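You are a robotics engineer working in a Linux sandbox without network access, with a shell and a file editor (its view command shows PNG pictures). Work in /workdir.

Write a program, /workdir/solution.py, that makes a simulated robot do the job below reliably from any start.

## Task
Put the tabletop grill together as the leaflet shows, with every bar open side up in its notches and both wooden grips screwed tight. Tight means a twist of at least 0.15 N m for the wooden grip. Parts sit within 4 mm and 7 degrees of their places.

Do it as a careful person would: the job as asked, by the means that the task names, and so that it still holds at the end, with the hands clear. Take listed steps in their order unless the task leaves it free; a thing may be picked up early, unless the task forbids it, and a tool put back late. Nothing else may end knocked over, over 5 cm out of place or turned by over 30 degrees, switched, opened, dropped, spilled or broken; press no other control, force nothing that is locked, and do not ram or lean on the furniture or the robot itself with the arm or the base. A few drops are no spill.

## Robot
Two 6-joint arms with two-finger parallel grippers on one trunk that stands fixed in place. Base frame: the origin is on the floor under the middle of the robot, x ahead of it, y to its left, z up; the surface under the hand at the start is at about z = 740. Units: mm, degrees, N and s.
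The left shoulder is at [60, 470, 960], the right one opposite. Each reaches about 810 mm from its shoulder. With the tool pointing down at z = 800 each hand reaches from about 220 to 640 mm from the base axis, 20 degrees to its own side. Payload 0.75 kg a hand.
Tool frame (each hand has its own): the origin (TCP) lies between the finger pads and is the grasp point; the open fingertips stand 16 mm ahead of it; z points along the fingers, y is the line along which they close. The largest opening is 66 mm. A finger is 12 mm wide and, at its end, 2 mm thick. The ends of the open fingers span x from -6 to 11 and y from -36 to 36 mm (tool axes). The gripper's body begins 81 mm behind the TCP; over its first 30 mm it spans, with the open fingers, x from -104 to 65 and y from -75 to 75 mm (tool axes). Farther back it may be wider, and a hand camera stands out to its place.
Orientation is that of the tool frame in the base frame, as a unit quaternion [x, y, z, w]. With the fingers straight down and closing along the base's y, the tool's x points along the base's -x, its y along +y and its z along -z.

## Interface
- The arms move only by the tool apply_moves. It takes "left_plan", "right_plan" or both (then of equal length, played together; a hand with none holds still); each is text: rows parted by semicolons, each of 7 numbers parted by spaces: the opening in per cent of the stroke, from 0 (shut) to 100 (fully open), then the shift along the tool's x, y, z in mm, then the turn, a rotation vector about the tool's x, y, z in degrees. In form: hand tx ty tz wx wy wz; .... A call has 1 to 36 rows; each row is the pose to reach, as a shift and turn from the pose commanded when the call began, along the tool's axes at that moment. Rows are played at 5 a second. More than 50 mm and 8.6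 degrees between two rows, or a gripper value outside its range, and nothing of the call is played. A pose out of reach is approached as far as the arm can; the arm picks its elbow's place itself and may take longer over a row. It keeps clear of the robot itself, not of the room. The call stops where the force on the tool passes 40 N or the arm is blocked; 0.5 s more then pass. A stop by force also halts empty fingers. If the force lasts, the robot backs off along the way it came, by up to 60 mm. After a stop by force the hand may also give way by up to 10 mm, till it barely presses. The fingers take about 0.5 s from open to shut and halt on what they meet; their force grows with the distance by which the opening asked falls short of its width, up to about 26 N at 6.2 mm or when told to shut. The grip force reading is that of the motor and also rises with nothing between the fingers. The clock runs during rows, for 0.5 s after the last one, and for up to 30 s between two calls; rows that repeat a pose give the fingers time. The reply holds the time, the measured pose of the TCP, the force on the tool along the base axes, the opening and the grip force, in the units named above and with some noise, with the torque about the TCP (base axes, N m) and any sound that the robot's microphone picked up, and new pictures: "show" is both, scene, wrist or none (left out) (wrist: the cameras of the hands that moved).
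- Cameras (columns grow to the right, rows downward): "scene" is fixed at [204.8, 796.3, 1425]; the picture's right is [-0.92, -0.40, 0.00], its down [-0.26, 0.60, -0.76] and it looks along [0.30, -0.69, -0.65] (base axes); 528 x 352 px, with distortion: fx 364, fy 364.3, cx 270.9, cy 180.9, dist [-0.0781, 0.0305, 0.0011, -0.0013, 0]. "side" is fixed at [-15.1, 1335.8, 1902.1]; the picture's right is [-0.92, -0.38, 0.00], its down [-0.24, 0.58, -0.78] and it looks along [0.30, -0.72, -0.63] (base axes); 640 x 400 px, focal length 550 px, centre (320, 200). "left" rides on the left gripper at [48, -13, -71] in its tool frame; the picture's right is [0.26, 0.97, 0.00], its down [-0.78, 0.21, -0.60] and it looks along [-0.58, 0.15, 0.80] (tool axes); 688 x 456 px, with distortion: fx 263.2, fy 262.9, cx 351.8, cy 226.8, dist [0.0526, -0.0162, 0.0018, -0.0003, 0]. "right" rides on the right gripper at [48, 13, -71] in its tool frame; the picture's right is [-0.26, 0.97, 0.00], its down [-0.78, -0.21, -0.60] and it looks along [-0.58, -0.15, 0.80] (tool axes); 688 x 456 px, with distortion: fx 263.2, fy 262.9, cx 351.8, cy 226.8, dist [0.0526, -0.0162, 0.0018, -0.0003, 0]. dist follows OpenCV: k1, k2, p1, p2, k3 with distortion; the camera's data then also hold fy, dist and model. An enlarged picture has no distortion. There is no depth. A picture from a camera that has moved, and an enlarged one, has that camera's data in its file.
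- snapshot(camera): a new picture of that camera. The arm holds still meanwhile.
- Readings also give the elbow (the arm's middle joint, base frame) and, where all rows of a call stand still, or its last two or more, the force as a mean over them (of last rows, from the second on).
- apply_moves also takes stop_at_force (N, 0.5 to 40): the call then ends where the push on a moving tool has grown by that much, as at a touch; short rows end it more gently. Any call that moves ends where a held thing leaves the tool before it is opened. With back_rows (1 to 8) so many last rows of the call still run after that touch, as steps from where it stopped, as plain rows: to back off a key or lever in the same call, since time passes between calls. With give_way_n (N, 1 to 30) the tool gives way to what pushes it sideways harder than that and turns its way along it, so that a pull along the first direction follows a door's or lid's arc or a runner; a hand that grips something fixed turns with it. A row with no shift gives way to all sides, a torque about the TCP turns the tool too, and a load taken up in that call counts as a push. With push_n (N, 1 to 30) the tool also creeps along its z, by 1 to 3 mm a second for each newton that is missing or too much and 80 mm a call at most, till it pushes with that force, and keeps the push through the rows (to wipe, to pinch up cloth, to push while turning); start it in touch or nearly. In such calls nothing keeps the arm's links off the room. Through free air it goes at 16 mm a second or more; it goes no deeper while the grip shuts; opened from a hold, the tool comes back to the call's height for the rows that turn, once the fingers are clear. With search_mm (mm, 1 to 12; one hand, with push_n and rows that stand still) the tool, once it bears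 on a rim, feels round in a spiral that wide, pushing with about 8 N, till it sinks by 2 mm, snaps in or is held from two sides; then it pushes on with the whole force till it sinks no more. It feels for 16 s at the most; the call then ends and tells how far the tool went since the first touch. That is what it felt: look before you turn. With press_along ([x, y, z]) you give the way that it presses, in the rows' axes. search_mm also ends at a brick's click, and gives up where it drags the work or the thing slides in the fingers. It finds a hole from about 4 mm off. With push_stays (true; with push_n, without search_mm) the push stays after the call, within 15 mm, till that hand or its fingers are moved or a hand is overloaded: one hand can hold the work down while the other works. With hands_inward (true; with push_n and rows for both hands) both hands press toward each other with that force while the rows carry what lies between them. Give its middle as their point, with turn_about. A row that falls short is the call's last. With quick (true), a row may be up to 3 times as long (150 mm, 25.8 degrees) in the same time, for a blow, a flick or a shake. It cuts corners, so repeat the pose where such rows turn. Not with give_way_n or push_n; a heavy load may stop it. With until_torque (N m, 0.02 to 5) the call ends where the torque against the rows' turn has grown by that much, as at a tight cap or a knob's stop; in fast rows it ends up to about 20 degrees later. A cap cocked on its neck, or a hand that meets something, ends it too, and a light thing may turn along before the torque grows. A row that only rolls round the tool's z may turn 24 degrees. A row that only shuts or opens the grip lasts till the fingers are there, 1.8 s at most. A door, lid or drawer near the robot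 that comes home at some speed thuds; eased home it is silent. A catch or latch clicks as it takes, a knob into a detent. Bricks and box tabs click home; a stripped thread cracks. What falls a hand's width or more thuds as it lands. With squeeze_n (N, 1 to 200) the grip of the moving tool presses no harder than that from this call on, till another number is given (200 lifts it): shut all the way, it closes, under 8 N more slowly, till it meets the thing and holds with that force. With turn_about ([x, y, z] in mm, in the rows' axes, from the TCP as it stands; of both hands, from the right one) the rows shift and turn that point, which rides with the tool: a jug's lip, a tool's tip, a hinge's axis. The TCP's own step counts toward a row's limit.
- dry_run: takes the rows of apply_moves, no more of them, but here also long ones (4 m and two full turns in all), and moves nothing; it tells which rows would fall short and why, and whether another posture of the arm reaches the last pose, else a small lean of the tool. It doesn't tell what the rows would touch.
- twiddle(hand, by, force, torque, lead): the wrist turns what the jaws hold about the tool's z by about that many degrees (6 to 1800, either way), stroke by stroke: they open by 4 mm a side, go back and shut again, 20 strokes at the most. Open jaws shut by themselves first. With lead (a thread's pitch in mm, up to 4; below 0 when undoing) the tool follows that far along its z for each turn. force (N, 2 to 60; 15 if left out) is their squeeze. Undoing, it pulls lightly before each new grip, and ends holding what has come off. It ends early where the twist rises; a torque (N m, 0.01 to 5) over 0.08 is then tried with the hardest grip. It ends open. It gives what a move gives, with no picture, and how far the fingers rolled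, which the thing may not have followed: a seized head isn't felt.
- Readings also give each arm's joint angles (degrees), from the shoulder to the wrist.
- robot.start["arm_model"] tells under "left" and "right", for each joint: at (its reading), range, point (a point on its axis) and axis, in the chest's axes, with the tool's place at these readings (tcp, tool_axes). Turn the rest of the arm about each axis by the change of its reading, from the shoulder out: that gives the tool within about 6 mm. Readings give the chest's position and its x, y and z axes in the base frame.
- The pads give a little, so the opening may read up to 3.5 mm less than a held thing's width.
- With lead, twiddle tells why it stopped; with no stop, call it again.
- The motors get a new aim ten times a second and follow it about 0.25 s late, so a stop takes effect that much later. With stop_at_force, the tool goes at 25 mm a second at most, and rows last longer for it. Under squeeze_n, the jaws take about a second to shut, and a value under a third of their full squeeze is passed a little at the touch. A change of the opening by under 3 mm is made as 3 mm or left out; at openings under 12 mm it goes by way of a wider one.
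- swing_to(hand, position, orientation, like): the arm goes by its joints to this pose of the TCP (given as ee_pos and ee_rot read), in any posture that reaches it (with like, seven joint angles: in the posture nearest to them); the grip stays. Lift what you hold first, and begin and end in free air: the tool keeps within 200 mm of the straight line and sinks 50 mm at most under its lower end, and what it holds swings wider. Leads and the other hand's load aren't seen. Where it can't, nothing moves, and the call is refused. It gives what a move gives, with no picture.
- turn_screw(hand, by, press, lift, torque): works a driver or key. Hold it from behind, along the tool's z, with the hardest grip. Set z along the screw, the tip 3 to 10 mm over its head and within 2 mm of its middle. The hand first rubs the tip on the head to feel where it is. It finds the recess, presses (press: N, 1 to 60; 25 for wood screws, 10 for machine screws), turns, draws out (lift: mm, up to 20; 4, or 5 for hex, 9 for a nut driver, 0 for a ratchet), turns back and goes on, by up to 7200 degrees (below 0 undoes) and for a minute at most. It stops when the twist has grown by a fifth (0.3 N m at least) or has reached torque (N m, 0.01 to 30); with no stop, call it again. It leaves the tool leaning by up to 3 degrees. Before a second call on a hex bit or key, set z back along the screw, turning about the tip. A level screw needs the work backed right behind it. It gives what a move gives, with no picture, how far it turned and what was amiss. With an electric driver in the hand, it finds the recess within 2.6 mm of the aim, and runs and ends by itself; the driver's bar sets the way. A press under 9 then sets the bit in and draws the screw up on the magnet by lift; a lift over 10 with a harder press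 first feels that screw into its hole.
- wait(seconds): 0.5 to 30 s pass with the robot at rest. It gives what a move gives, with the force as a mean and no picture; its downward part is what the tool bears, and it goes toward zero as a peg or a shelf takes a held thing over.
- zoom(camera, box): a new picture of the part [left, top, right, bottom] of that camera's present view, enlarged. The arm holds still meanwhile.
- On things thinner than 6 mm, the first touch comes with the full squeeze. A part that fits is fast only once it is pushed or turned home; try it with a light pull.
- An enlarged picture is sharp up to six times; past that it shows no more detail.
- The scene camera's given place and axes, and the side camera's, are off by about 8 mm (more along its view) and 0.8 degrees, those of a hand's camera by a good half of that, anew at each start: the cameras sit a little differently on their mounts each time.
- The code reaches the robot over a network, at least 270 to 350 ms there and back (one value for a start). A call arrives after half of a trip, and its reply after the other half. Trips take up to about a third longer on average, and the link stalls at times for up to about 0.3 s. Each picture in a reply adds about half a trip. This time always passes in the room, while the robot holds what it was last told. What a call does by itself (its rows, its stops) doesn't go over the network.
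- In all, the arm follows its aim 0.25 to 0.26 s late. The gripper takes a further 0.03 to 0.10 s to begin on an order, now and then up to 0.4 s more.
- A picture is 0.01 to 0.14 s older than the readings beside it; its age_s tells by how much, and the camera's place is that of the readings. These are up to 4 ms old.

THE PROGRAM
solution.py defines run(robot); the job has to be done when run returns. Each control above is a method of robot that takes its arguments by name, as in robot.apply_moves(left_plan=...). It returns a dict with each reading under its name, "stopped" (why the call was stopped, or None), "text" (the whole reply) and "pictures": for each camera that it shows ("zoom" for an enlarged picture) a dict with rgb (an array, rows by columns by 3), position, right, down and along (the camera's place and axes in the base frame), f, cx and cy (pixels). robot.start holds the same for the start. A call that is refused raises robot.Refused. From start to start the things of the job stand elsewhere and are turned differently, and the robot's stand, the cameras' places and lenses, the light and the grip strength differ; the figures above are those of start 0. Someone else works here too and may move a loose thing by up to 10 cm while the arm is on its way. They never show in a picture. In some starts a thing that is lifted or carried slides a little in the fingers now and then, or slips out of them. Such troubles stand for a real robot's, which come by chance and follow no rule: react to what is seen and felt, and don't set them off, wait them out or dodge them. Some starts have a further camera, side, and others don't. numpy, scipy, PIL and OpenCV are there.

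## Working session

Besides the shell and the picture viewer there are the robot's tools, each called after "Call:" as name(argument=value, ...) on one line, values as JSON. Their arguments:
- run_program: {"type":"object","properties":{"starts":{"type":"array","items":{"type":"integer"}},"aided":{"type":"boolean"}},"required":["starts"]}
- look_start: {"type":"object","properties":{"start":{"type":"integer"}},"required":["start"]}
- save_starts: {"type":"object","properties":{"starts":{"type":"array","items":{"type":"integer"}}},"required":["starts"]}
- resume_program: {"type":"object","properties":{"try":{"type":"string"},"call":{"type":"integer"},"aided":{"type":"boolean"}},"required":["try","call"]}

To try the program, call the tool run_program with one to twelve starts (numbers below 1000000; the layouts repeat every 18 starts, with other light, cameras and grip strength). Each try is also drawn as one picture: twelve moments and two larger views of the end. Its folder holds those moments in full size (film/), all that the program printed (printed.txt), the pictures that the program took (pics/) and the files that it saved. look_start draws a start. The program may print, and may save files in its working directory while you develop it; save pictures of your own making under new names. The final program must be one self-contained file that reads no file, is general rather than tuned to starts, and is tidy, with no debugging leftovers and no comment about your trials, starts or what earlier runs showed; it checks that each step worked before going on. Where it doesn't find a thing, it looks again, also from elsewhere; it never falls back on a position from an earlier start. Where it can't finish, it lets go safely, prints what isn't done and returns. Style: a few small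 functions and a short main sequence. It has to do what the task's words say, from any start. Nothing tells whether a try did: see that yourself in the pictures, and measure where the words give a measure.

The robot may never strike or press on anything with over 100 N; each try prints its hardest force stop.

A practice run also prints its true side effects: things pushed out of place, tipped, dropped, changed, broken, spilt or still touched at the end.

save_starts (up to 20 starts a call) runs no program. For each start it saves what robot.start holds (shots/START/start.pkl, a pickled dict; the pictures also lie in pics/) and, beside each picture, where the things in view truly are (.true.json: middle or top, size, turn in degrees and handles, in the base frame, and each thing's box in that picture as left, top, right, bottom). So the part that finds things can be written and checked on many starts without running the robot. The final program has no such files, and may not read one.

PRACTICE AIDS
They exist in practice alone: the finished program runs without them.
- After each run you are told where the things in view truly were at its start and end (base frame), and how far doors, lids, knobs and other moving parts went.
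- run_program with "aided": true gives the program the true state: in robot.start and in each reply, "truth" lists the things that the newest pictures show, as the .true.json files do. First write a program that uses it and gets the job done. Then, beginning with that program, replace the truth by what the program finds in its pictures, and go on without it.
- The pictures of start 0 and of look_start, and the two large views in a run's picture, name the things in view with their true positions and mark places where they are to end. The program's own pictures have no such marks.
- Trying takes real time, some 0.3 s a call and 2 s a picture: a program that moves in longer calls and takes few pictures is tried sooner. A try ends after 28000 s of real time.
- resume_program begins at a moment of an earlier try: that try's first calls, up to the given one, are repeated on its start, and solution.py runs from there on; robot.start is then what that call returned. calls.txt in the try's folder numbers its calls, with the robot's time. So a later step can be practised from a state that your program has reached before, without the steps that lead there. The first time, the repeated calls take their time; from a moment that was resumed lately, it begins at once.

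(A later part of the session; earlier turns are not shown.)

Call:
run_program(starts=[145,147,149,151,152,154,155,156,160,161])

```text
start 145: the program ran to its end; ended at 1608 s after 834 calls; force stops 0; side effects: none; picture: runs/035_start145/film.png
truly, at the start (base frame, mm): grill firebox middle [405.0, -66.0, 787.0], turned -93.0 degrees; grill bar middle [391.0, 364.0, 761.0], turned -99.0 degrees; grill bar middle [386.0, 335.0, 761.0], turned -99.0 degrees; grill bar middle [381.0, 305.0, 761.0], turned -99.0 degrees; grill bar middle [376.0, 275.0, 761.0], turned -99.0 degrees; grill bar middle [371.0, 246.0, 761.0], turned -99.0 degrees; grill bar middle [367.0, 216.0, 761.0], turned -99.0 degrees; grill bar middle [362.0, 187.0, 761.0], turned -99.0 degrees; notched bearer middle [400.0, -301.0, 766.0], turned 0.0 degrees; notched bearer middle [400.0, -339.0, 766.0], turned 0.0 degrees; grease gutter middle [442.0, -376.0, 756.0], turned -177.0 degrees; coal pan middle [281.0, -472.0, 767.0], turned -1.0 degrees; grease cup middle [475.0, -441.0, 765.0], turned 38.0 degrees; wooden grip middle [525.0, -430.0, 773.0], turned -90.0 degrees; wooden grip middle [525.0, -480.0, 773.0], turned -90.0 degrees; grill bar board middle [376.0, 275.0, 751.0], turned -99.0 degrees
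truly, at the end (base frame, mm): grill firebox middle [405.0, -67.0, 787.0], turned -93.0 degrees; grill bar middle [424.0, -38.0, 845.0], turned 87.0 degrees; grill bar middle [426.0, -8.0, 845.0], turned 87.0 degrees; grill bar middle [430.0, 22.0, 845.0], turned -93.0 degrees; grill bar middle [423.0, -68.0, 845.0], turned 87.0 degrees; grill bar middle [421.0, -98.0, 845.0], turned -93.0 degrees; grill bar middle [418.0, -127.0, 845.0], turned -93.0 degrees; grill bar middle [418.0, -157.0, 845.0], turned 87.0 degrees; notched bearer middle [373.0, -65.0, 830.0], turned 87.0 degrees; notched bearer middle [473.0, -71.0, 830.0], turned -93.0 degrees; grease gutter middle [334.0, -63.0, 826.0], turned 87.0 degrees; coal pan middle [421.0, -68.0, 808.0], turned 87.0 degrees; grease cup middle [327.0, -61.0, 776.0], turned -162.0 degrees; wooden grip middle [395.0, -235.0, 784.0], turned -4.0 degrees; wooden grip middle [415.0, 101.0, 784.0], turned -78.0 degrees; grill parts board middle [399.0, -395.0, 750.0], turned -90.0 degrees
The grill is put together.

start 147: the program ran to its end; ended at 1825 s after 939 calls; force stops 0; side effects: none; picture: runs/035_start147/film.png
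truly, at the start (base frame, mm): grill firebox middle [616.0, 85.0, 787.0], turned -90.0 degrees; grill bar middle [500.0, 546.0, 755.0], turned 69.0 degrees; grill bar middle [523.0, 483.0, 761.0], turned -97.0 degrees; grill bar middle [520.0, 453.0, 761.0], turned -97.0 degrees; grill bar middle [516.0, 424.0, 761.0], turned -97.0 degrees; grill bar middle [513.0, 394.0, 761.0], turned -97.0 degrees; grill bar middle [509.0, 364.0, 761.0], turned -97.0 degrees; grill bar middle [506.0, 334.0, 761.0], turned -97.0 degrees; notched bearer middle [542.0, -154.0, 766.0], turned -2.0 degrees; notched bearer middle [540.0, -192.0, 766.0], turned -2.0 degrees; grease gutter middle [539.0, -234.0, 756.0], turned -2.0 degrees; coal pan middle [463.0, -353.0, 767.0], turned 139.0 degrees; grease cup middle [604.0, -310.0, 765.0], turned -92.0 degrees; wooden grip middle [724.0, -276.0, 754.0], turned 169.0 degrees; wooden grip middle [661.0, -337.0, 773.0], turned -92.0 degrees; grill bar board middle [516.0, 424.0, 751.0], turned -97.0 degrees
truly, at the end (base frame, mm): grill firebox middle [443.0, 68.0, 787.0], turned -91.0 degrees; grill bar middle [461.0, -22.0, 845.0], turned -91.0 degrees; grill bar middle [460.0, 8.0, 845.0], turned -91.0 degrees; grill bar middle [461.0, 68.0, 845.0], turned -91.0 degrees; grill bar middle [459.0, 38.0, 845.0], turned -91.0 degrees; grill bar middle [463.0, 128.0, 845.0], turned -91.0 degrees; grill bar middle [462.0, 158.0, 845.0], turned -91.0 degrees; grill bar middle [460.0, 98.0, 845.0], turned -91.0 degrees; notched bearer middle [511.0, 67.0, 830.0], turned 89.0 degrees; notched bearer middle [411.0, 68.0, 830.0], turned 89.0 degrees; grease gutter middle [372.0, 70.0, 826.0], turned 89.0 degrees; coal pan middle [461.0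, 69.0, 808.0], turned -91.0 degrees; grease cup middle [365.0, 70.0, 776.0], turned -100.0 degrees; wooden grip middle [441.0, -100.0, 784.0], turned -127.0 degrees; wooden grip middle [445.0, 236.0, 784.0], turned -12.0 degrees; grill bar board middle [515.0, 427.0, 751.0], turned -96.0 degrees
A step failed: the fingers shut to 0.0 mm on the wooden grip
The grill is put together.

start 149: the program ran to its end; ended at 1542 s after 750 calls; force stops 0; side effects: none; picture: runs/035_start149/film.png
truly, at the start (base frame, mm): grill firebox middle [405.0, 139.0, 787.0], turned -91.0 degrees; grill bar middle [465.0, 566.0, 761.0], turned -96.0 degrees; grill bar middle [462.0, 536.0, 761.0], turned -96.0 degrees; grill bar middle [459.0, 506.0, 761.0], turned -96.0 degrees; grill bar middle [455.0, 477.0, 761.0], turned -96.0 degrees; grill bar middle [452.0, 447.0, 761.0], turned -96.0 degrees; grill bar middle [449.0, 417.0, 761.0], turned -96.0 degrees; grill bar middle [446.0, 387.0, 761.0], turned -96.0 degrees; notched bearer middle [407.0, -106.0, 766.0], turned -1.0 degrees; notched bearer middle [406.0, -144.0, 766.0], turned -1.0 degrees; grease gutter middle [406.0, -186.0, 756.0], turned -1.0 degrees; coal pan middle [300.0, -304.0, 767.0], turned 36.0 degrees; grease cup middle [461.0, -295.0, 765.0], turned 4.0 degrees; wooden grip middle [530.0, -236.0, 773.0], turned -91.0 degrees; wooden grip middle [530.0, -286.0, 773.0], turned -91.0 degrees; grill bar board middle [455.0, 477.0, 751.0], turned -96.0 degrees
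truly, at the end (base frame, mm): grill firebox middle [312.0, 141.0, 787.0], turned -88.0 degrees; grill bar middle [328.0, 201.0, 846.0], turned -87.0 degrees; grill bar middle [329.0, 171.0, 846.0], turned -87.0 degrees; grill bar middle [325.0, 231.0, 846.0], turned -87.0 degrees; grill bar middle [330.0, 141.0, 846.0], turned -87.0 degrees; grill bar middle [331.0, 111.0, 846.0], turned 93.0 degrees; grill bar middle [332.0, 81.0, 846.0], turned 93.0 degrees; grill bar middle [333.0, 51.0, 846.0], turned -87.0 degrees; notched bearer middle [380.0, 144.0, 830.0], turned 92.0 degrees; notched bearer middle [280.0, 139.0, 831.0], turned 92.0 degrees; grease gutter middle [242.0, 139.0, 826.0], turned -88.0 degrees; coal pan middle [331.0, 143.0, 808.0], turned -88.0 degrees; grease cup middle [234.0, 137.0, 776.0], turned -155.0 degrees; wooden grip middle [306.0, 309.0, 784.0], turned 77.0 degrees; wooden grip middle [319.0, -27.0, 784.0], turned -10.0 degrees; grill bar board middle [455.0, 474.0, 751.0], turned -96.0 degrees
A step failed: stopped in row 12 (left hand): the arm was blocked (hand on something outside); the commanded pose is now the measured one
The grill is put together.

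start 151: the program ran to its end; ended at 1714 s after 861 calls; force stops 0; side effects: br grip1 is still touched; picture: runs/035_start151/film.png
truly, at the start (base frame, mm): grill firebox middle [424.0, 80.0, 787.0], turned 175.0 degrees; grill bar middle [338.0, 504.0, 761.0], turned -81.0 degrees; grill bar middle [342.0, 474.0, 761.0], turned -81.0 degrees; grill bar middle [347.0, 444.0, 761.0], turned -81.0 degrees; grill bar middle [351.0, 415.0, 761.0], turned -81.0 degrees; grill bar middle [356.0, 385.0, 761.0], turned -81.0 degrees; grill bar middle [360.0, 355.0, 761.0], turned -81.0 degrees; grill bar middle [364.0, 326.0, 761.0], turned -81.0 degrees; notched bearer middle [400.0, -151.0, 766.0], turned 0.0 degrees; notched bearer middle [400.0, -189.0, 766.0], turned 0.0 degrees; grease gutter middle [400.0, -231.0, 756.0], turned 0.0 degrees; coal pan middle [315.0, -328.0, 767.0], turned -6.0 degrees; grease cup middle [468.0, -305.0, 765.0], turned -90.0 degrees; wooden grip middle [525.0, -280.0, 773.0], turned -90.0 degrees; wooden grip middle [513.0, -353.0, 762.0], turned -159.0 degrees; grill parts board middle [400.0, -245.0, 750.0], turned -90.0 degrees
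truly, at the end (base frame, mm): grill firebox middle [417.0, 115.0, 787.0], turned -147.0 degrees; grill bar middle [377.0, 68.0, 845.0], turned -147.0 degrees; grill bar middle [352.0, 52.0, 845.0], turned -147.0 degrees; grill bar middle [503.0, 149.0, 845.0], turned -147.0 degrees; grill bar middle [452.0, 118.0, 845.0], turned -147.0 degrees; grill bar middle [428.0, 100.0, 845.0], turned -147.0 degrees; grill bar middle [402.0, 84.0, 845.0], turned -147.0 degrees; grill bar middle [478.0, 133.0, 845.0], turned -147.0 degrees; notched bearer middle [400.0, 142.0, 830.0], turned 33.0 degrees; notched bearer middle [455.0, 59.0, 830.0], turned -147.0 degrees; grease gutter middle [378.0, 175.0, 826.0], turned 33.0 degrees; coal pan middle [427.0, 102.0, 808.0], turned -147.0 degrees; grease cup middle [374.0, 180.0, 776.0], turned 11.0 degrees; wooden grip middle [558.0, 207.0, 784.0], turned -38.0 degrees; wooden grip middle [276.0, 23.0, 788.0], turned 20.0 degrees; grill parts board middle [400.0, -245.0, 750.0], turned -90.0 degrees
A step failed: a pose was out of reach
A step failed: a pose was out of reach
A step failed: a pose was out of reach
A step failed: a pose was out of reach
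A step failed: a pose was out of reach
A step failed: a pose was out of reach
A step failed: a pose was out of reach
A step failed: a pose was out of reach
A step failed: a pose was out of reach
aborted by the development hooks

start 152: the program ran to its end; ended at 1567 s after 768 calls; force stops 0; side effects: none; picture: runs/035_start152/film.png
truly, at the start (base frame, mm): grill firebox middle [515.0, 81.0, 787.0], turned -92.0 degrees; grill bar middle [438.0, 518.0, 761.0], turned -98.0 degrees; grill bar middle [434.0, 488.0, 761.0], turned -98.0 degrees; grill bar middle [430.0, 458.0, 761.0], turned -98.0 degrees; grill bar middle [426.0, 428.0, 761.0], turned -98.0 degrees; grill bar middle [422.0, 399.0, 761.0], turned -98.0 degrees; grill bar middle [418.0, 369.0, 761.0], turned -98.0 degrees; grill bar middle [414.0, 339.0, 761.0], turned -98.0 degrees; notched bearer middle [450.0, -151.0, 766.0], turned 0.0 degrees; notched bearer middle [450.0, -189.0, 766.0], turned 0.0 degrees; grease gutter middle [450.0, -231.0, 756.0], turned 0.0 degrees; coal pan middle [378.0, -321.0, 767.0], turned -165.0 degrees; grease cup middle [518.0, -305.0, 765.0], turned -90.0 degrees; wooden grip middle [575.0, -280.0, 773.0], turned -90.0 degrees; wooden grip middle [566.0, -354.0, 762.0], turned -161.0 degrees; grill parts board middle [450.0, -245.0, 750.0], turned -90.0 degrees
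truly, at the end (base frame, mm): grill firebox middle [420.0, 81.0, 787.0], turned -90.0 degrees; grill bar middle [439.0, -9.0, 845.0], turned -90.0 degrees; grill bar middle [438.0, 171.0, 845.0], turned -90.0 degrees; grill bar middle [438.0, 141.0, 845.0], turned -90.0 degrees; grill bar middle [438.0, 111.0, 845.0], turned -90.0 degrees; grill bar middle [439.0, 21.0, 845.0], turned -90.0 degrees; grill bar middle [439.0, 81.0, 845.0], turned -90.0 degrees; grill bar middle [439.0, 51.0, 845.0], turned -90.0 degrees; notched bearer middle [488.0, 82.0, 830.0], turned 90.0 degrees; notched bearer middle [388.0, 81.0, 830.0], turned 90.0 degrees; grease gutter middle [350.0, 81.0, 826.0], turned -90.0 degrees; coal pan middle [438.0, 82.0, 808.0], turned 90.0 degrees; grease cup middle [341.0, 81.0, 776.0], turned -176.0 degrees; wooden grip middle [420.0, 249.0, 784.0], turned -97.0 degrees; wooden grip middle [421.0, -87.0, 784.0], turned -41.0 degrees; grill bar board middle [426.0, 428.0, 751.0], turned -98.0 degrees
A step failed: the fingers shut to 26.0 mm on the grease cup
The grill is put together.

start 154: the program ran to its end; ended at 2578 s after 1389 calls; force stops 0; side effects: none; picture: runs/035_start154/film.png
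truly, at the start (base frame, mm): grill firebox middle [557.0, 84.0, 787.0], turned -91.0 degrees; grill bar middle [606.0, 511.0, 761.0], turned -96.0 degrees; grill bar middle [603.0, 481.0, 761.0], turned -96.0 degrees; grill bar middle [600.0, 451.0, 761.0], turned -96.0 degrees; grill bar middle [596.0, 422.0, 761.0], turned -96.0 degrees; grill bar middle [593.0, 392.0, 761.0], turned -96.0 degrees; grill bar middle [590.0, 362.0, 761.0], turned -96.0 degrees; grill bar middle [586.0, 332.0, 761.0], turned -96.0 degrees; notched bearer middle [543.0, -160.0, 766.0], turned 3.0 degrees; notched bearer middle [546.0, -198.0, 766.0], turned 3.0 degrees; grease gutter middle [548.0, -240.0, 756.0], turned 3.0 degrees; coal pan middle [493.0, -321.0, 767.0], turned 3.0 degrees; grease cup middle [620.0, -309.0, 765.0], turned -87.0 degrees; wooden grip middle [676.0, -281.0, 773.0], turned -87.0 degrees; wooden grip middle [674.0, -348.0, 762.0], turned 135.0 degrees
truly, at the end (base frame, mm): grill firebox middle [439.0, 63.0, 787.0], turned -89.0 degrees; grill bar middle [457.0, 4.0, 845.0], turned -89.0 degrees; grill bar middle [459.0, -26.0, 845.0], turned -89.0 degrees; grill bar middle [456.0, 124.0, 845.0], turned -89.0 degrees; grill bar middle [456.0, 94.0, 845.0], turned -89.0 degrees; grill bar middle [456.0, 34.0, 845.0], turned -89.0 degrees; grill bar middle [457.0, 64.0, 845.0], turned -89.0 degrees; grill bar middle [456.0, 154.0, 845.0], turned 91.0 degrees; notched bearer middle [506.0, 66.0, 830.0], turned 91.0 degrees; notched bearer middle [407.0, 63.0, 830.0], turned 91.0 degrees; grease gutter middle [369.0, 62.0, 826.0], turned 91.0 degrees; coal pan middle [456.0, 65.0, 808.0], turned 91.0 degrees; grease cup middle [360.0, 62.0,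 776.0], turned -95.0 degrees; wooden grip middle [443.0, -105.0, 784.0], turned 95.0 degrees; wooden grip middle [435.0, 231.0, 784.0], turned -57.0 degrees
A step failed: the fingers have met something over the wooden grip
A step failed: stopped in row 13 (left hand): the held thing left the tool; the commanded pose is now the measured one
A step failed: the bar does not go in
A step failed: the fingers have slid off the wooden grip
A step failed: the fingers have slid off the wooden grip
A step failed: the fingers have slid off the wooden grip
The grill is put together.

start 155: the program ran to its end; ended at 1417 s after 705 calls; force stops 0; side effects: none; picture: runs/035_start155/film.png
truly, at the start (base frame, mm): grill firebox middle [397.0, 30.0, 787.0], turned -90.0 degrees; grill bar middle [323.0, 467.0, 761.0], turned -79.0 degrees; grill bar middle [329.0, 437.0, 761.0], turned -79.0 degrees; grill bar middle [335.0, 408.0, 761.0], turned -79.0 degrees; grill bar middle [340.0, 378.0, 761.0], turned -79.0 degrees; grill bar middle [346.0, 349.0, 761.0], turned -79.0 degrees; grill bar middle [352.0, 320.0, 761.0], turned -79.0 degrees; grill bar middle [358.0, 290.0, 761.0], turned -79.0 degrees; notched bearer middle [408.0, -204.0, 766.0], turned -2.0 degrees; notched bearer middle [407.0, -242.0, 766.0], turned -2.0 degrees; grease gutter middle [405.0, -284.0, 756.0], turned -2.0 degrees; coal pan middle [342.0, -360.0, 767.0], turned -2.0 degrees; grease cup middle [470.0, -361.0, 765.0], turned -92.0 degrees; wooden grip middle [528.0, -338.0, 773.0], turned -92.0 degrees; wooden grip middle [526.0, -388.0, 773.0], turned -92.0 degrees; grill bar board middle [340.0, 378.0, 751.0], turned -79.0 degrees
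truly, at the end (base frame, mm): grill firebox middle [397.0, 30.0, 787.0], turned -90.0 degrees; grill bar middle [415.0, -59.0, 846.0], turned 90.0 degrees; grill bar middle [414.0, 61.0, 846.0], turned -90.0 degrees; grill bar middle [416.0, 31.0, 846.0], turned 90.0 degrees; grill bar middle [416.0, 121.0, 846.0], turned -90.0 degrees; grill bar middle [416.0, 91.0, 846.0], turned -90.0 degrees; grill bar middle [414.0, 1.0, 846.0], turned -90.0 degrees; grill bar middle [415.0, -29.0, 846.0], turned 90.0 degrees; notched bearer middle [364.0, 31.0, 830.0], turned 90.0 degrees; notched bearer middle [465.0, 31.0, 830.0], turned -90.0 degrees; grease gutter middle [327.0, 32.0, 826.0], turned -90.0 degrees; coal pan middle [415.0, 32.0, 808.0], turned -91.0 degrees; grease cup middle [319.0, 31.0, 776.0], turned 69.0 degrees; wooden grip middle [396.0, -138.0, 784.0], turned -12.0 degrees; wooden grip middle [398.0, 198.0, 784.0], turned -56.0 degrees; grill bar board middle [341.0, 378.0, 751.0], turned -79.0 degrees
The grill is put together.

start 156: the program ran to its end; ended at 2047 s after 1078 calls; force stops 0; side effects: none; picture: runs/035_start156/film.png
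truly, at the start (base frame, mm): grill firebox middle [425.0, -5.0, 787.0], turned 179.0 degrees; grill bar middle [457.0, 513.0, 761.0], turned -116.0 degrees; grill bar middle [444.0, 486.0, 761.0], turned -116.0 degrees; grill bar middle [431.0, 459.0, 761.0], turned -116.0 degrees; grill bar middle [418.0, 432.0, 761.0], turned -116.0 degrees; grill bar middle [405.0, 405.0, 761.0], turned -116.0 degrees; grill bar middle [392.0, 378.0, 761.0], turned -116.0 degrees; grill bar middle [378.0, 351.0, 761.0], turned -116.0 degrees; notched bearer middle [400.0, -151.0, 766.0], turned 0.0 degrees; notched bearer middle [400.0, -189.0, 766.0], turned 0.0 degrees; grease gutter middle [400.0, -231.0, 756.0], turned 0.0 degrees; coal pan middle [340.0, -309.0, 767.0], turned 0.0 degrees; grease cup middle [468.0, -305.0, 765.0], turned -90.0 degrees; wooden grip middle [525.0, -280.0, 773.0], turned -90.0 degrees; wooden grip middle [525.0, -330.0, 773.0], turned -90.0 degrees; grill parts board middle [400.0, -245.0, 750.0], turned -90.0 degrees
truly, at the end (base frame, mm): grill firebox middle [419.0, 97.0, 787.0], turned -142.0 degrees; grill bar middle [454.0, 100.0, 846.0], turned -142.0 degrees; grill bar middle [429.0, 83.0, 846.0], turned -142.0 degrees; grill bar middle [406.0, 64.0, 846.0], turned -142.0 degrees; grill bar middle [383.0, 44.0, 846.0], turned -142.0 degrees; grill bar middle [359.0, 27.0, 846.0], turned -142.0 degrees; grill bar middle [477.0, 119.0, 846.0], turned -142.0 degrees; grill bar middle [501.0, 137.0, 846.0], turned -142.0 degrees; notched bearer middle [399.0, 122.0, 831.0], turned 38.0 degrees; notched bearer middle [460.0, 43.0, 830.0], turned 38.0 degrees; grease gutter middle [377.0, 152.0, 826.0], turned -142.0 degrees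; coal pan middle [430.0, 85.0, 808.0], turned -142.0 degrees; grease cup middle [372.0, 158.0, 776.0], turned -20.0 degrees; wooden grip middle [287.0, -6.0, 784.0], turned -32.0 degrees; wooden grip middle [552.0, 200.0, 784.0], turned 24.0 degrees; grill bar board middle [417.0, 431.0, 751.0], turned -116.0 degrees
A step failed: stopped in row 9 (left hand): the held thing left the tool; the commanded pose is now the measured one
A step failed: no room for the grasp
A step failed: the fingers shut to 0.0 mm on the wooden grip
The grill is put together.

start 160: the program ran to its end; ended at 1605 s after 812 calls; force stops 0; side effects: none; picture: runs/035_start160/film.png
truly, at the start (base frame, mm): grill firebox middle [422.0, 34.0, 787.0], turned -88.0 degrees; grill bar middle [434.0, 468.0, 761.0], turned -96.0 degrees; grill bar middle [431.0, 438.0, 761.0], turned -96.0 degrees; grill bar middle [428.0, 408.0, 761.0], turned -96.0 degrees; grill bar middle [425.0, 378.0, 761.0], turned -96.0 degrees; grill bar middle [422.0, 348.0, 761.0], turned -96.0 degrees; grill bar middle [419.0, 318.0, 761.0], turned -96.0 degrees; grill bar middle [416.0, 288.0, 761.0], turned -96.0 degrees; notched bearer middle [400.0, -201.0, 766.0], turned 0.0 degrees; notched bearer middle [400.0, -239.0, 766.0], turned 0.0 degrees; grease gutter middle [400.0, -281.0, 756.0], turned 0.0 degrees; coal pan middle [301.0, -395.0, 767.0], turned -16.0 degrees; grease cup middle [469.0, -373.0, 765.0], turned 127.0 degrees; wooden grip middle [525.0, -330.0, 773.0], turned -90.0 degrees; wooden grip middle [511.0, -527.0, 754.0], turned 81.0 degrees; grill parts board middle [400.0, -295.0, 750.0], turned -90.0 degrees
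truly, at the end (base frame, mm): grill firebox middle [421.0, 34.0, 787.0], turned -89.0 degrees; grill bar middle [441.0, -25.0, 845.0], turned 92.0 degrees; grill bar middle [442.0, -55.0, 845.0], turned 92.0 degrees; grill bar middle [438.0, 64.0, 845.0], turned -88.0 degrees; grill bar middle [440.0, 34.0, 845.0], turned 92.0 degrees; grill bar middle [437.0, 124.0, 845.0], turned -88.0 degrees; grill bar middle [438.0, 94.0, 845.0], turned -88.0 degrees; grill bar middle [439.0, 4.0, 845.0], turned -88.0 degrees; notched bearer middle [389.0, 33.0, 830.0], turned 91.0 degrees; notched bearer middle [488.0, 36.0, 830.0], turned -89.0 degrees; grease gutter middle [350.0, 31.0, 826.0], turned 91.0 degrees; coal pan middle [439.0, 36.0, 808.0], turned -89.0 degrees; grease cup middle [343.0, 33.0, 776.0], turned 124.0 degrees; wooden grip middle [425.0, -134.0, 784.0], turned -12.0 degrees; wooden grip middle [417.0, 202.0, 784.0], turned 103.0 degrees; grill bar board middle [425.0, 380.0, 751.0], turned -96.0 degrees
A step failed: the fingers shut to 0.0 mm on the wooden grip
The grill is put together.

start 161: the program ran to its end; ended at 1704 s after 837 calls; force stops 0; side effects: none; picture: runs/035_start161/film.png
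truly, at the start (base frame, mm): grill firebox middle [467.0, 137.0, 787.0], turned -91.0 degrees; grill bar middle [387.0, 567.0, 761.0], turned -77.0 degrees; grill bar middle [393.0, 538.0, 761.0], turned -77.0 degrees; grill bar middle [400.0, 509.0, 761.0], turned -77.0 degrees; grill bar middle [406.0, 479.0, 761.0], turned -77.0 degrees; grill bar middle [413.0, 450.0, 761.0], turned -77.0 degrees; grill bar middle [419.0, 421.0, 761.0], turned -77.0 degrees; grill bar middle [426.0, 391.0, 761.0], turned -77.0 degrees; notched bearer middle [461.0, -101.0, 766.0], turned -3.0 degrees; notched bearer middle [459.0, -139.0, 766.0], turned -3.0 degrees; grease gutter middle [457.0, -181.0, 756.0], turned -3.0 degrees; coal pan middle [354.0, -290.0, 767.0], turned 173.0 degrees; grease cup middle [517.0, -286.0, 765.0], turned -73.0 degrees; wooden grip middle [579.0, -237.0, 773.0], turned -93.0 degrees; wooden grip middle [559.0, -414.0, 754.0], turned -96.0 degrees; grill parts board middle [456.0, -195.0, 750.0], turned -93.0 degrees
truly, at the end (base frame, mm): grill firebox middle [350.0, 139.0, 787.0], turned -91.0 degrees; grill bar middle [366.0, 48.0, 846.0], turned -91.0 degrees; grill bar middle [369.0, 138.0, 846.0], turned -91.0 degrees; grill bar middle [367.0, 108.0, 846.0], turned -91.0 degrees; grill bar middle [367.0, 78.0, 846.0], turned -91.0 degrees; grill bar middle [369.0, 168.0, 846.0], turned -91.0 degrees; grill bar middle [369.0, 198.0, 846.0], turned -91.0 degrees; grill bar middle [370.0, 228.0, 846.0], turned -91.0 degrees; notched bearer middle [418.0, 138.0, 830.0], turned 89.0 degrees; notched bearer middle [318.0, 139.0, 830.0], turned 89.0 degrees; grease gutter middle [280.0, 139.0, 826.0], turned -91.0 degrees; coal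 pan middle [369.0, 140.0, 808.0], turned 89.0 degrees; grease cup middle [273.0, 140.0, 776.0], turned -69.0 degrees; wooden grip middle [353.0, 307.0, 784.0], turned -40.0 degrees; wooden grip middle [348.0, -29.0, 784.0], turned 69.0 degrees; grill bar board middle [406.0, 480.0, 751.0], turned -77.0 degrees
The grill is put together.
```

```bash
cd /workdir; n=$(grep -an "out of reach" runs/035_start151/log.txt | head -1 | cut -d: -f1); sed -n "$((n-32)),$((n+45))p" runs/035_start151/log.txt | grep -av "  see \|    held\|  hunt" | cut -c1-215
```

```text
[ 795  1596]   roll left 148->-159 tcp [-0.42 -0.72 54.76] w 34.3 T -0.03 F [12.5, -7.3, -1.6]
[ 798  1607]   roll left -160->147 tcp [-0.05 -1.43 54.46] w 26.2 T 0.08 F [-7.9, 3.3, 0.1]
[ 800  1612]   roll left 148->-159 tcp [ 0.2  -1.95 54.47] w 34.3 T -0.06 F [-4.1, 2.5, -2.3]
[ 801  1614]     nudge left moved [ 1.1  -0.4  -0.83] err [-0.06  1.14 -0.36] max 1.4 elbow 55 F [13.7, -6.7, -0.6]
[ 803  1616] STOPPED apply_moves stopped in row 3 (left hand): the torque grew by the amount asked; the commanded pose is now the measured one
[ 803  1616]   text apply_moves ['stopped in row 3 (left hand): the torque grew by the amount asked; the commanded pose is now the measured one']
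[ 803  1616]   roll left -160->-152 tcp [-0.06 -1.43 53.44] w 26.2 T -0.23 F [-5.0, 3.2, -0.2]
[ 804  1618]   roll left -152->-151 tcp [-0.   -1.35 53.34] w 26.2 T 0.23 F [2.0, -0.4, 0.9]
[ 805  1619]   roll left -151->-147 tcp [-0.06 -1.43 53.45] w 26.2 T 0.26 F [-11.0, 6.2, 0.4]
[ 806  1620]   roll left -147->-143 tcp [-0.03 -1.57 53.45] w 26.2 T 0.33 F [-10.6, 5.8, 0.2]
[ 807  1621]   roll left -143->-139 tcp [-0.11 -1.51 53.45] w 26.2 T 0.34 F [-11.1, 5.4, 0.4]
[ 807  1621] SCREWED True
[ 809  1624]     move left 5 err [-0.55  0.61 -5.04] 1.24 dq [ 0.01  0.68 -0.32 -0.1   0.24  1.1 ] F [1.3, -0.2, -6.5] w 38.3
[ 810  1626]     move left 4 err [-0.17  0.34 -4.84] 1.53 dq [ 0.01  0.45  0.09 -0.1  -0.18  1.51] F [-2.0, 1.6, -5.4] w 65.9
[ 814  1630] relocated grip15 c=[552.7 206.3 784.4] yaw=18.1 tilt=0.6 seat0 [-0.45  0.37  0.05 -0.36  0.78  0.39]
[ 814  1630] PUT grip15 c=[552.7 206.3 784.4] yaw=18.1 tilt=0.6 seat0 [-0.45  0.37  0.05 -0.36  0.78  0.39]
[ 814  1630] route grip16 0.7 right [  0.  -0.   0.   4.   0. -37.] goal
[ 814  1630] pick grip16 c=[ 261.9 -244.6  776. ] yaw=12.1 tilt=4.5
[ 815  1635]     move right 9 err [ 1.42 -0.31  1.47] 0.37 dq [-0.1  -0.19 -0.1  -0.3   0.1   0.27] F [0.7, 0.9, 4.4] w 65.9
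[ 818  1639]     move right 5 err [-0.66  0.13  0.21] 0.33 dq [-0.03 -0.09  0.06  0.35  0.   -0.56] F [1.5, 2.2, 3.9] w 38.1
[ 819  1640]     nudge right moved [ 2.82 -0.45 -6.4 ] err [ 1.74 -0.23  0.6 ] max 1.9 elbow 133 F [0.8, 1.0, 4.1]
[ 820  1642]     nudge right moved [-1.65  0.51 -6.97] err [-0.51  0.46 -0.46] max 0.8 elbow 133 F [0.6, 3.1, 5.9]
[ 821  1643]     nudge right moved [ 0.49 -1.06 -4.2 ] err [-0.4  -0.54 -0.42] max 0.7 elbow 133 F [0.4, 2.4, 4.1]
[ 822  1644] picked w 26.7 [ 0.   -0.05  0.   -0.47  0.   -0.52]
[ 822  1644] lower grip16
[ 823  1648]     move right 13 err [-0.35 -1.7   0.01] 0.35 dq [ 0.02 -0.28  0.53 -0.15 -0.14  0.36] F [1.6, 0.7, 2.8] w 26.7
[ 828  1662]   text apply_moves ['left hand out of reach, approached as far as the arm can: row 17 (row 17: joint 5 at its end (1 is at the shoulder); short by 12.0 mm and 3.0 degrees)']
[ 828  1662] TROUBLE a pose was out of reach
[ 830  1667]     move left 15 err [-0.38  0.91  0.96] 0.33 dq [-0.18  0.12 -0.31  0.01  0.48  0.  ] F [9.9, -2.9, 6.6] w 65.9
[ 830  1667] route grip16 0.3 right [ -0.  -0.   0.   5.  -0. -37.] goal
[ 830  1667] lower grip16
[ 831  1670]     move right 7 err [ 1.79  1.04 -0.32] 0.44 dq [-0.16  0.31 -0.52  0.07  0.11  0.24] F [1.2, 4.1, 4.1] w 26.7
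[ 834  1677]     move left 8 err [ 2.58  1.58 -0.14] 0.50 dq [-0.24  0.17 -0.33 -0.5   0.14 -0.15] F [1.7, -0.1, 5.2] w 65.9
[ 838  1690]     move left 27 err [-2.5   0.25 -2.41] 0.39 dq [ 0.18  0.27 -0.12  0.29  0.18  0.04] F [0.1, -9.5, 4.1] w 65.9
[ 840  1692] insert grip16 c=[272.2  21.5 797.4] yaw=62.6 tilt=0.5 seat1 [ 0.54 -0.02 -0.37 -0.48 -0.88 13.2 ]
[ 841  1694]     nudge right moved [-0.96  0.59 -1.76] err [ 0.31 -0.35 -1.76] max 0.5 elbow 66 F [4.7, 7.7, 2.0]
[ 842  1695]     nudge right moved [0.54 0.57 0.71] err [0.58 0.49 5.21] max 0.8 elbow 66 F [-7.0, -14.8, -0.6]
[ 843  1696]     nudge right moved [-0.05  0.19 -2.95] err [0.54 0.26 0.76] max 0.6 elbow 65 F [-6.2, -14.9, -0.7]
[ 844  1697]     nudge right moved [-1.02  0.18 -3.2 ] err [-0.48  0.46 -0.25] max 0.8 elbow 66 F [-2.0, -5.1, 5.6]
[ 845  1698]     nudge right moved [-0.19 -0.09 -0.18] err [-0.61  0.31  3.02] max 0.8 elbow 66 F [0.0, 1.4, 10.5]
[ 845  1698] inserted 5.8 grip16 [-0.09  0.02  0.24 -0.    0.68  5.82]
[ 846  1700]   text apply_moves ['left hand out of reach, approached as far as the arm can: row 4 (row 4: the arm would meet the other arm; short by 37.0 mm and 4.0 degrees)']
[ 846  1700] TROUBLE a pose was out of reach
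[ 846  1700] TROUBLE it found no way there; nothing moved
[ 846  1700] route grip16 0.3 right [  1.   0.   0.   5.  -0. -37.] goal
[ 846  1700] lower grip16
[ 847  1702]   text apply_moves ['left hand out of reach, approached as far as the arm can: row 2 (row 2: the arm would meet the other arm; short by 24.0 mm and 2.0 degrees)']
[ 847  1702] TROUBLE a pose was out of reach
[ 847  1702] TROUBLE it found no way there; nothing moved
[ 847  1702] route grip16 0.3 right [  1.   0.   0.   5.  -0. -37.] goal
[ 847  1702] PUT_BACK grip16
[ 847  1702] lower grip16
[ 848  1704]   text apply_moves ['left hand out of reach, approached as far as the arm can: row 2 (row 2: the arm would meet the other arm; short by 25.0 mm and 2.0 degrees)']
[ 848  1704] TROUBLE a pose was out of reach
[ 848  1704] TROUBLE it found no way there; nothing moved
[ 848  1704] route grip16 0.3 right [  1.   0.   0.   5.  -0. -37.] goal
[ 848  1704] PUT_BACK grip16
[ 848  1704] lower grip16
[ 849  1706]   text apply_moves ['left hand out of reach, approached as far as the arm can: row 2 (row 2: the arm would meet the other arm; short by 25.0 mm and 2.0 degrees)']
[ 849  1706] TROUBLE a pose was out of reach
[ 849  1706] TROUBLE it found no way there; nothing moved
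[ 849  1706] route grip16 0.3 right [  1.   0.   0.   5.  -0. -37.] goal
```

```bash
cd /workdir; n=$(grep -an "blocked" runs/035_start149/log.txt | head -1 | cut -d: -f1); sed -n "$((n-14)),$((n+12))p" runs/035_start149/log.txt | grep -av "  see \|    held\|  hunt" | cut -c1-200; echo; grep -an "slid off" runs/035_start154/log.txt
```

```text
[ 597  1190]     nudge left moved [1.67 1.16 0.05] err [0.65 1.01 0.66] max 1.4 elbow 132 F [6.0, -3.3, -4.9]
[ 598  1191]     nudge left moved [-0.16 -2.05 -3.99] err [ 0.52 -1.14  0.51] max 1.3 elbow 132 F [-0.6, 1.4, 3.5]
[ 599  1192]     nudge left moved [-0.08  0.32 -4.3 ] err [ 0.25 -0.63  0.21] max 0.8 elbow 132 F [-0.1, -1.8, 4.3]
[ 600  1194]     nudge left moved [-0.27  0.43 -4.  ] err [-0.09 -0.18  0.5 ] max 0.2 elbow 132 F [0.8, -1.2, 5.1]
[ 601  1195]     nudge left moved [ 0.35  0.78 -1.38] err [0.13 0.28 3.11] max 0.3 elbow 132 F [-4.1, 2.2, 20.4]
[ 602  1196]     nudge left moved [ 0.2  -0.43 -2.82] err [0.56 0.12 0.35] max 0.6 elbow 132 F [-4.3, 3.7, 21.6]
[ 603  1197]     nudge left moved [-0.37 -0.66 -2.4 ] err [ 0.31 -0.59  0.42] max 0.8 elbow 132 F [-3.8, 3.3, 21.0]
[ 604  1198]     nudge left moved [ 0.14 -0.12 -1.78] err [ 0.31 -0.98  0.62] max 1.2 elbow 132 F [-6.4, 1.4, 19.8]
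[ 605  1199]     nudge left moved [-0.01 -0.35 -1.72] err [ 0.4  -1.05  0.07] max 1.2 elbow 132 F [-5.0, 1.2, 20.0]
[ 606  1200]     nudge left moved [ 0.01  0.22 -1.5 ] err [ 0.4  -0.77  0.21] max 0.9 elbow 132 F [-5.4, -1.0, 21.3]
[ 607  1201]     nudge left moved [ 0.04  0.06 -0.28] err [ 0.26 -1.03  1.22] max 1.1 elbow 132 F [-4.1, -1.1, 20.9]
[ 607  1201] inserted -5.4 grip15 [-0.03 -0.3  -0.06  1.04  0.22 -5.38]
[ 609  1209]     move right 16 err [ 1.02 -1.22 -0.97] 0.16 dq [-0.29  0.05  0.15  0.01 -0.3  -0.4 ] F [8.1, 2.5, 4.3] w 65.9
[ 610  1213]   roll left 55->148 tcp [-0.4  -1.14 41.32] w 26.5 T 0.0 F [-8.0, 1.4, 16.4]
[ 612  1217] STOPPED apply_moves stopped in row 12 (left hand): the arm was blocked (hand on something outside); the commanded pose is now the measured one
[ 612  1217]   text apply_moves ['stops so far: 1', 'stopped in row 12 (left hand): the arm was blocked (hand on something outside); the commanded pose is now the measured one']
[ 612  1217]   roll left 149->-32 tcp [-3.51 -2.64 39.22] w 33.7 T -0.38 F [2.7, 0.9, 1.8]
[ 612  1217] TROUBLE stopped in row 12 (left hand): the arm was blocked (hand on something outside); the commanded pose is now the measured one
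[ 613  1219]   text apply_moves ['stops so far: 1']
[ 613  1219]     move right 2 err [ 3.22  0.38 -4.55] 0.73 dq [-0.03  0.93  0.01 -0.02 -0.21 -0.1 ] F [-6.6, -2.6, -6.1] w 65.9
[ 614  1220]   text apply_moves ['stops so far: 1']
[ 615  1222]   text apply_moves ['stops so far: 1']
[ 615  1222]     move left 6 err [-0.44 -0.56 -1.59] 0.75 dq [ 0.18  0.33 -0.02 -0.1  -0.15  0.99] F [0.1, -0.2, -7.3] w 41.9
[ 616  1224]   text apply_moves ['stops so far: 1']
[ 616  1224]     move left 4 err [-1.   -0.86 -1.18] 1.20 dq [ 0.23  0.25 -0.02  0.03  0.04  1.38] F [1.2, 0.1, -6.8] w 65.9
[ 617  1226]   text swing_to ['stops so far: 1']
[ 618  1228]   text apply_moves ['stops so far: 1']

1272:[1135  2204] TROUBLE the fingers have slid off the wooden grip
1440:[1300  2432] TROUBLE the fingers have slid off the wooden grip
1464:[1323  2467] TROUBLE the fingers have slid off the wooden grip
```

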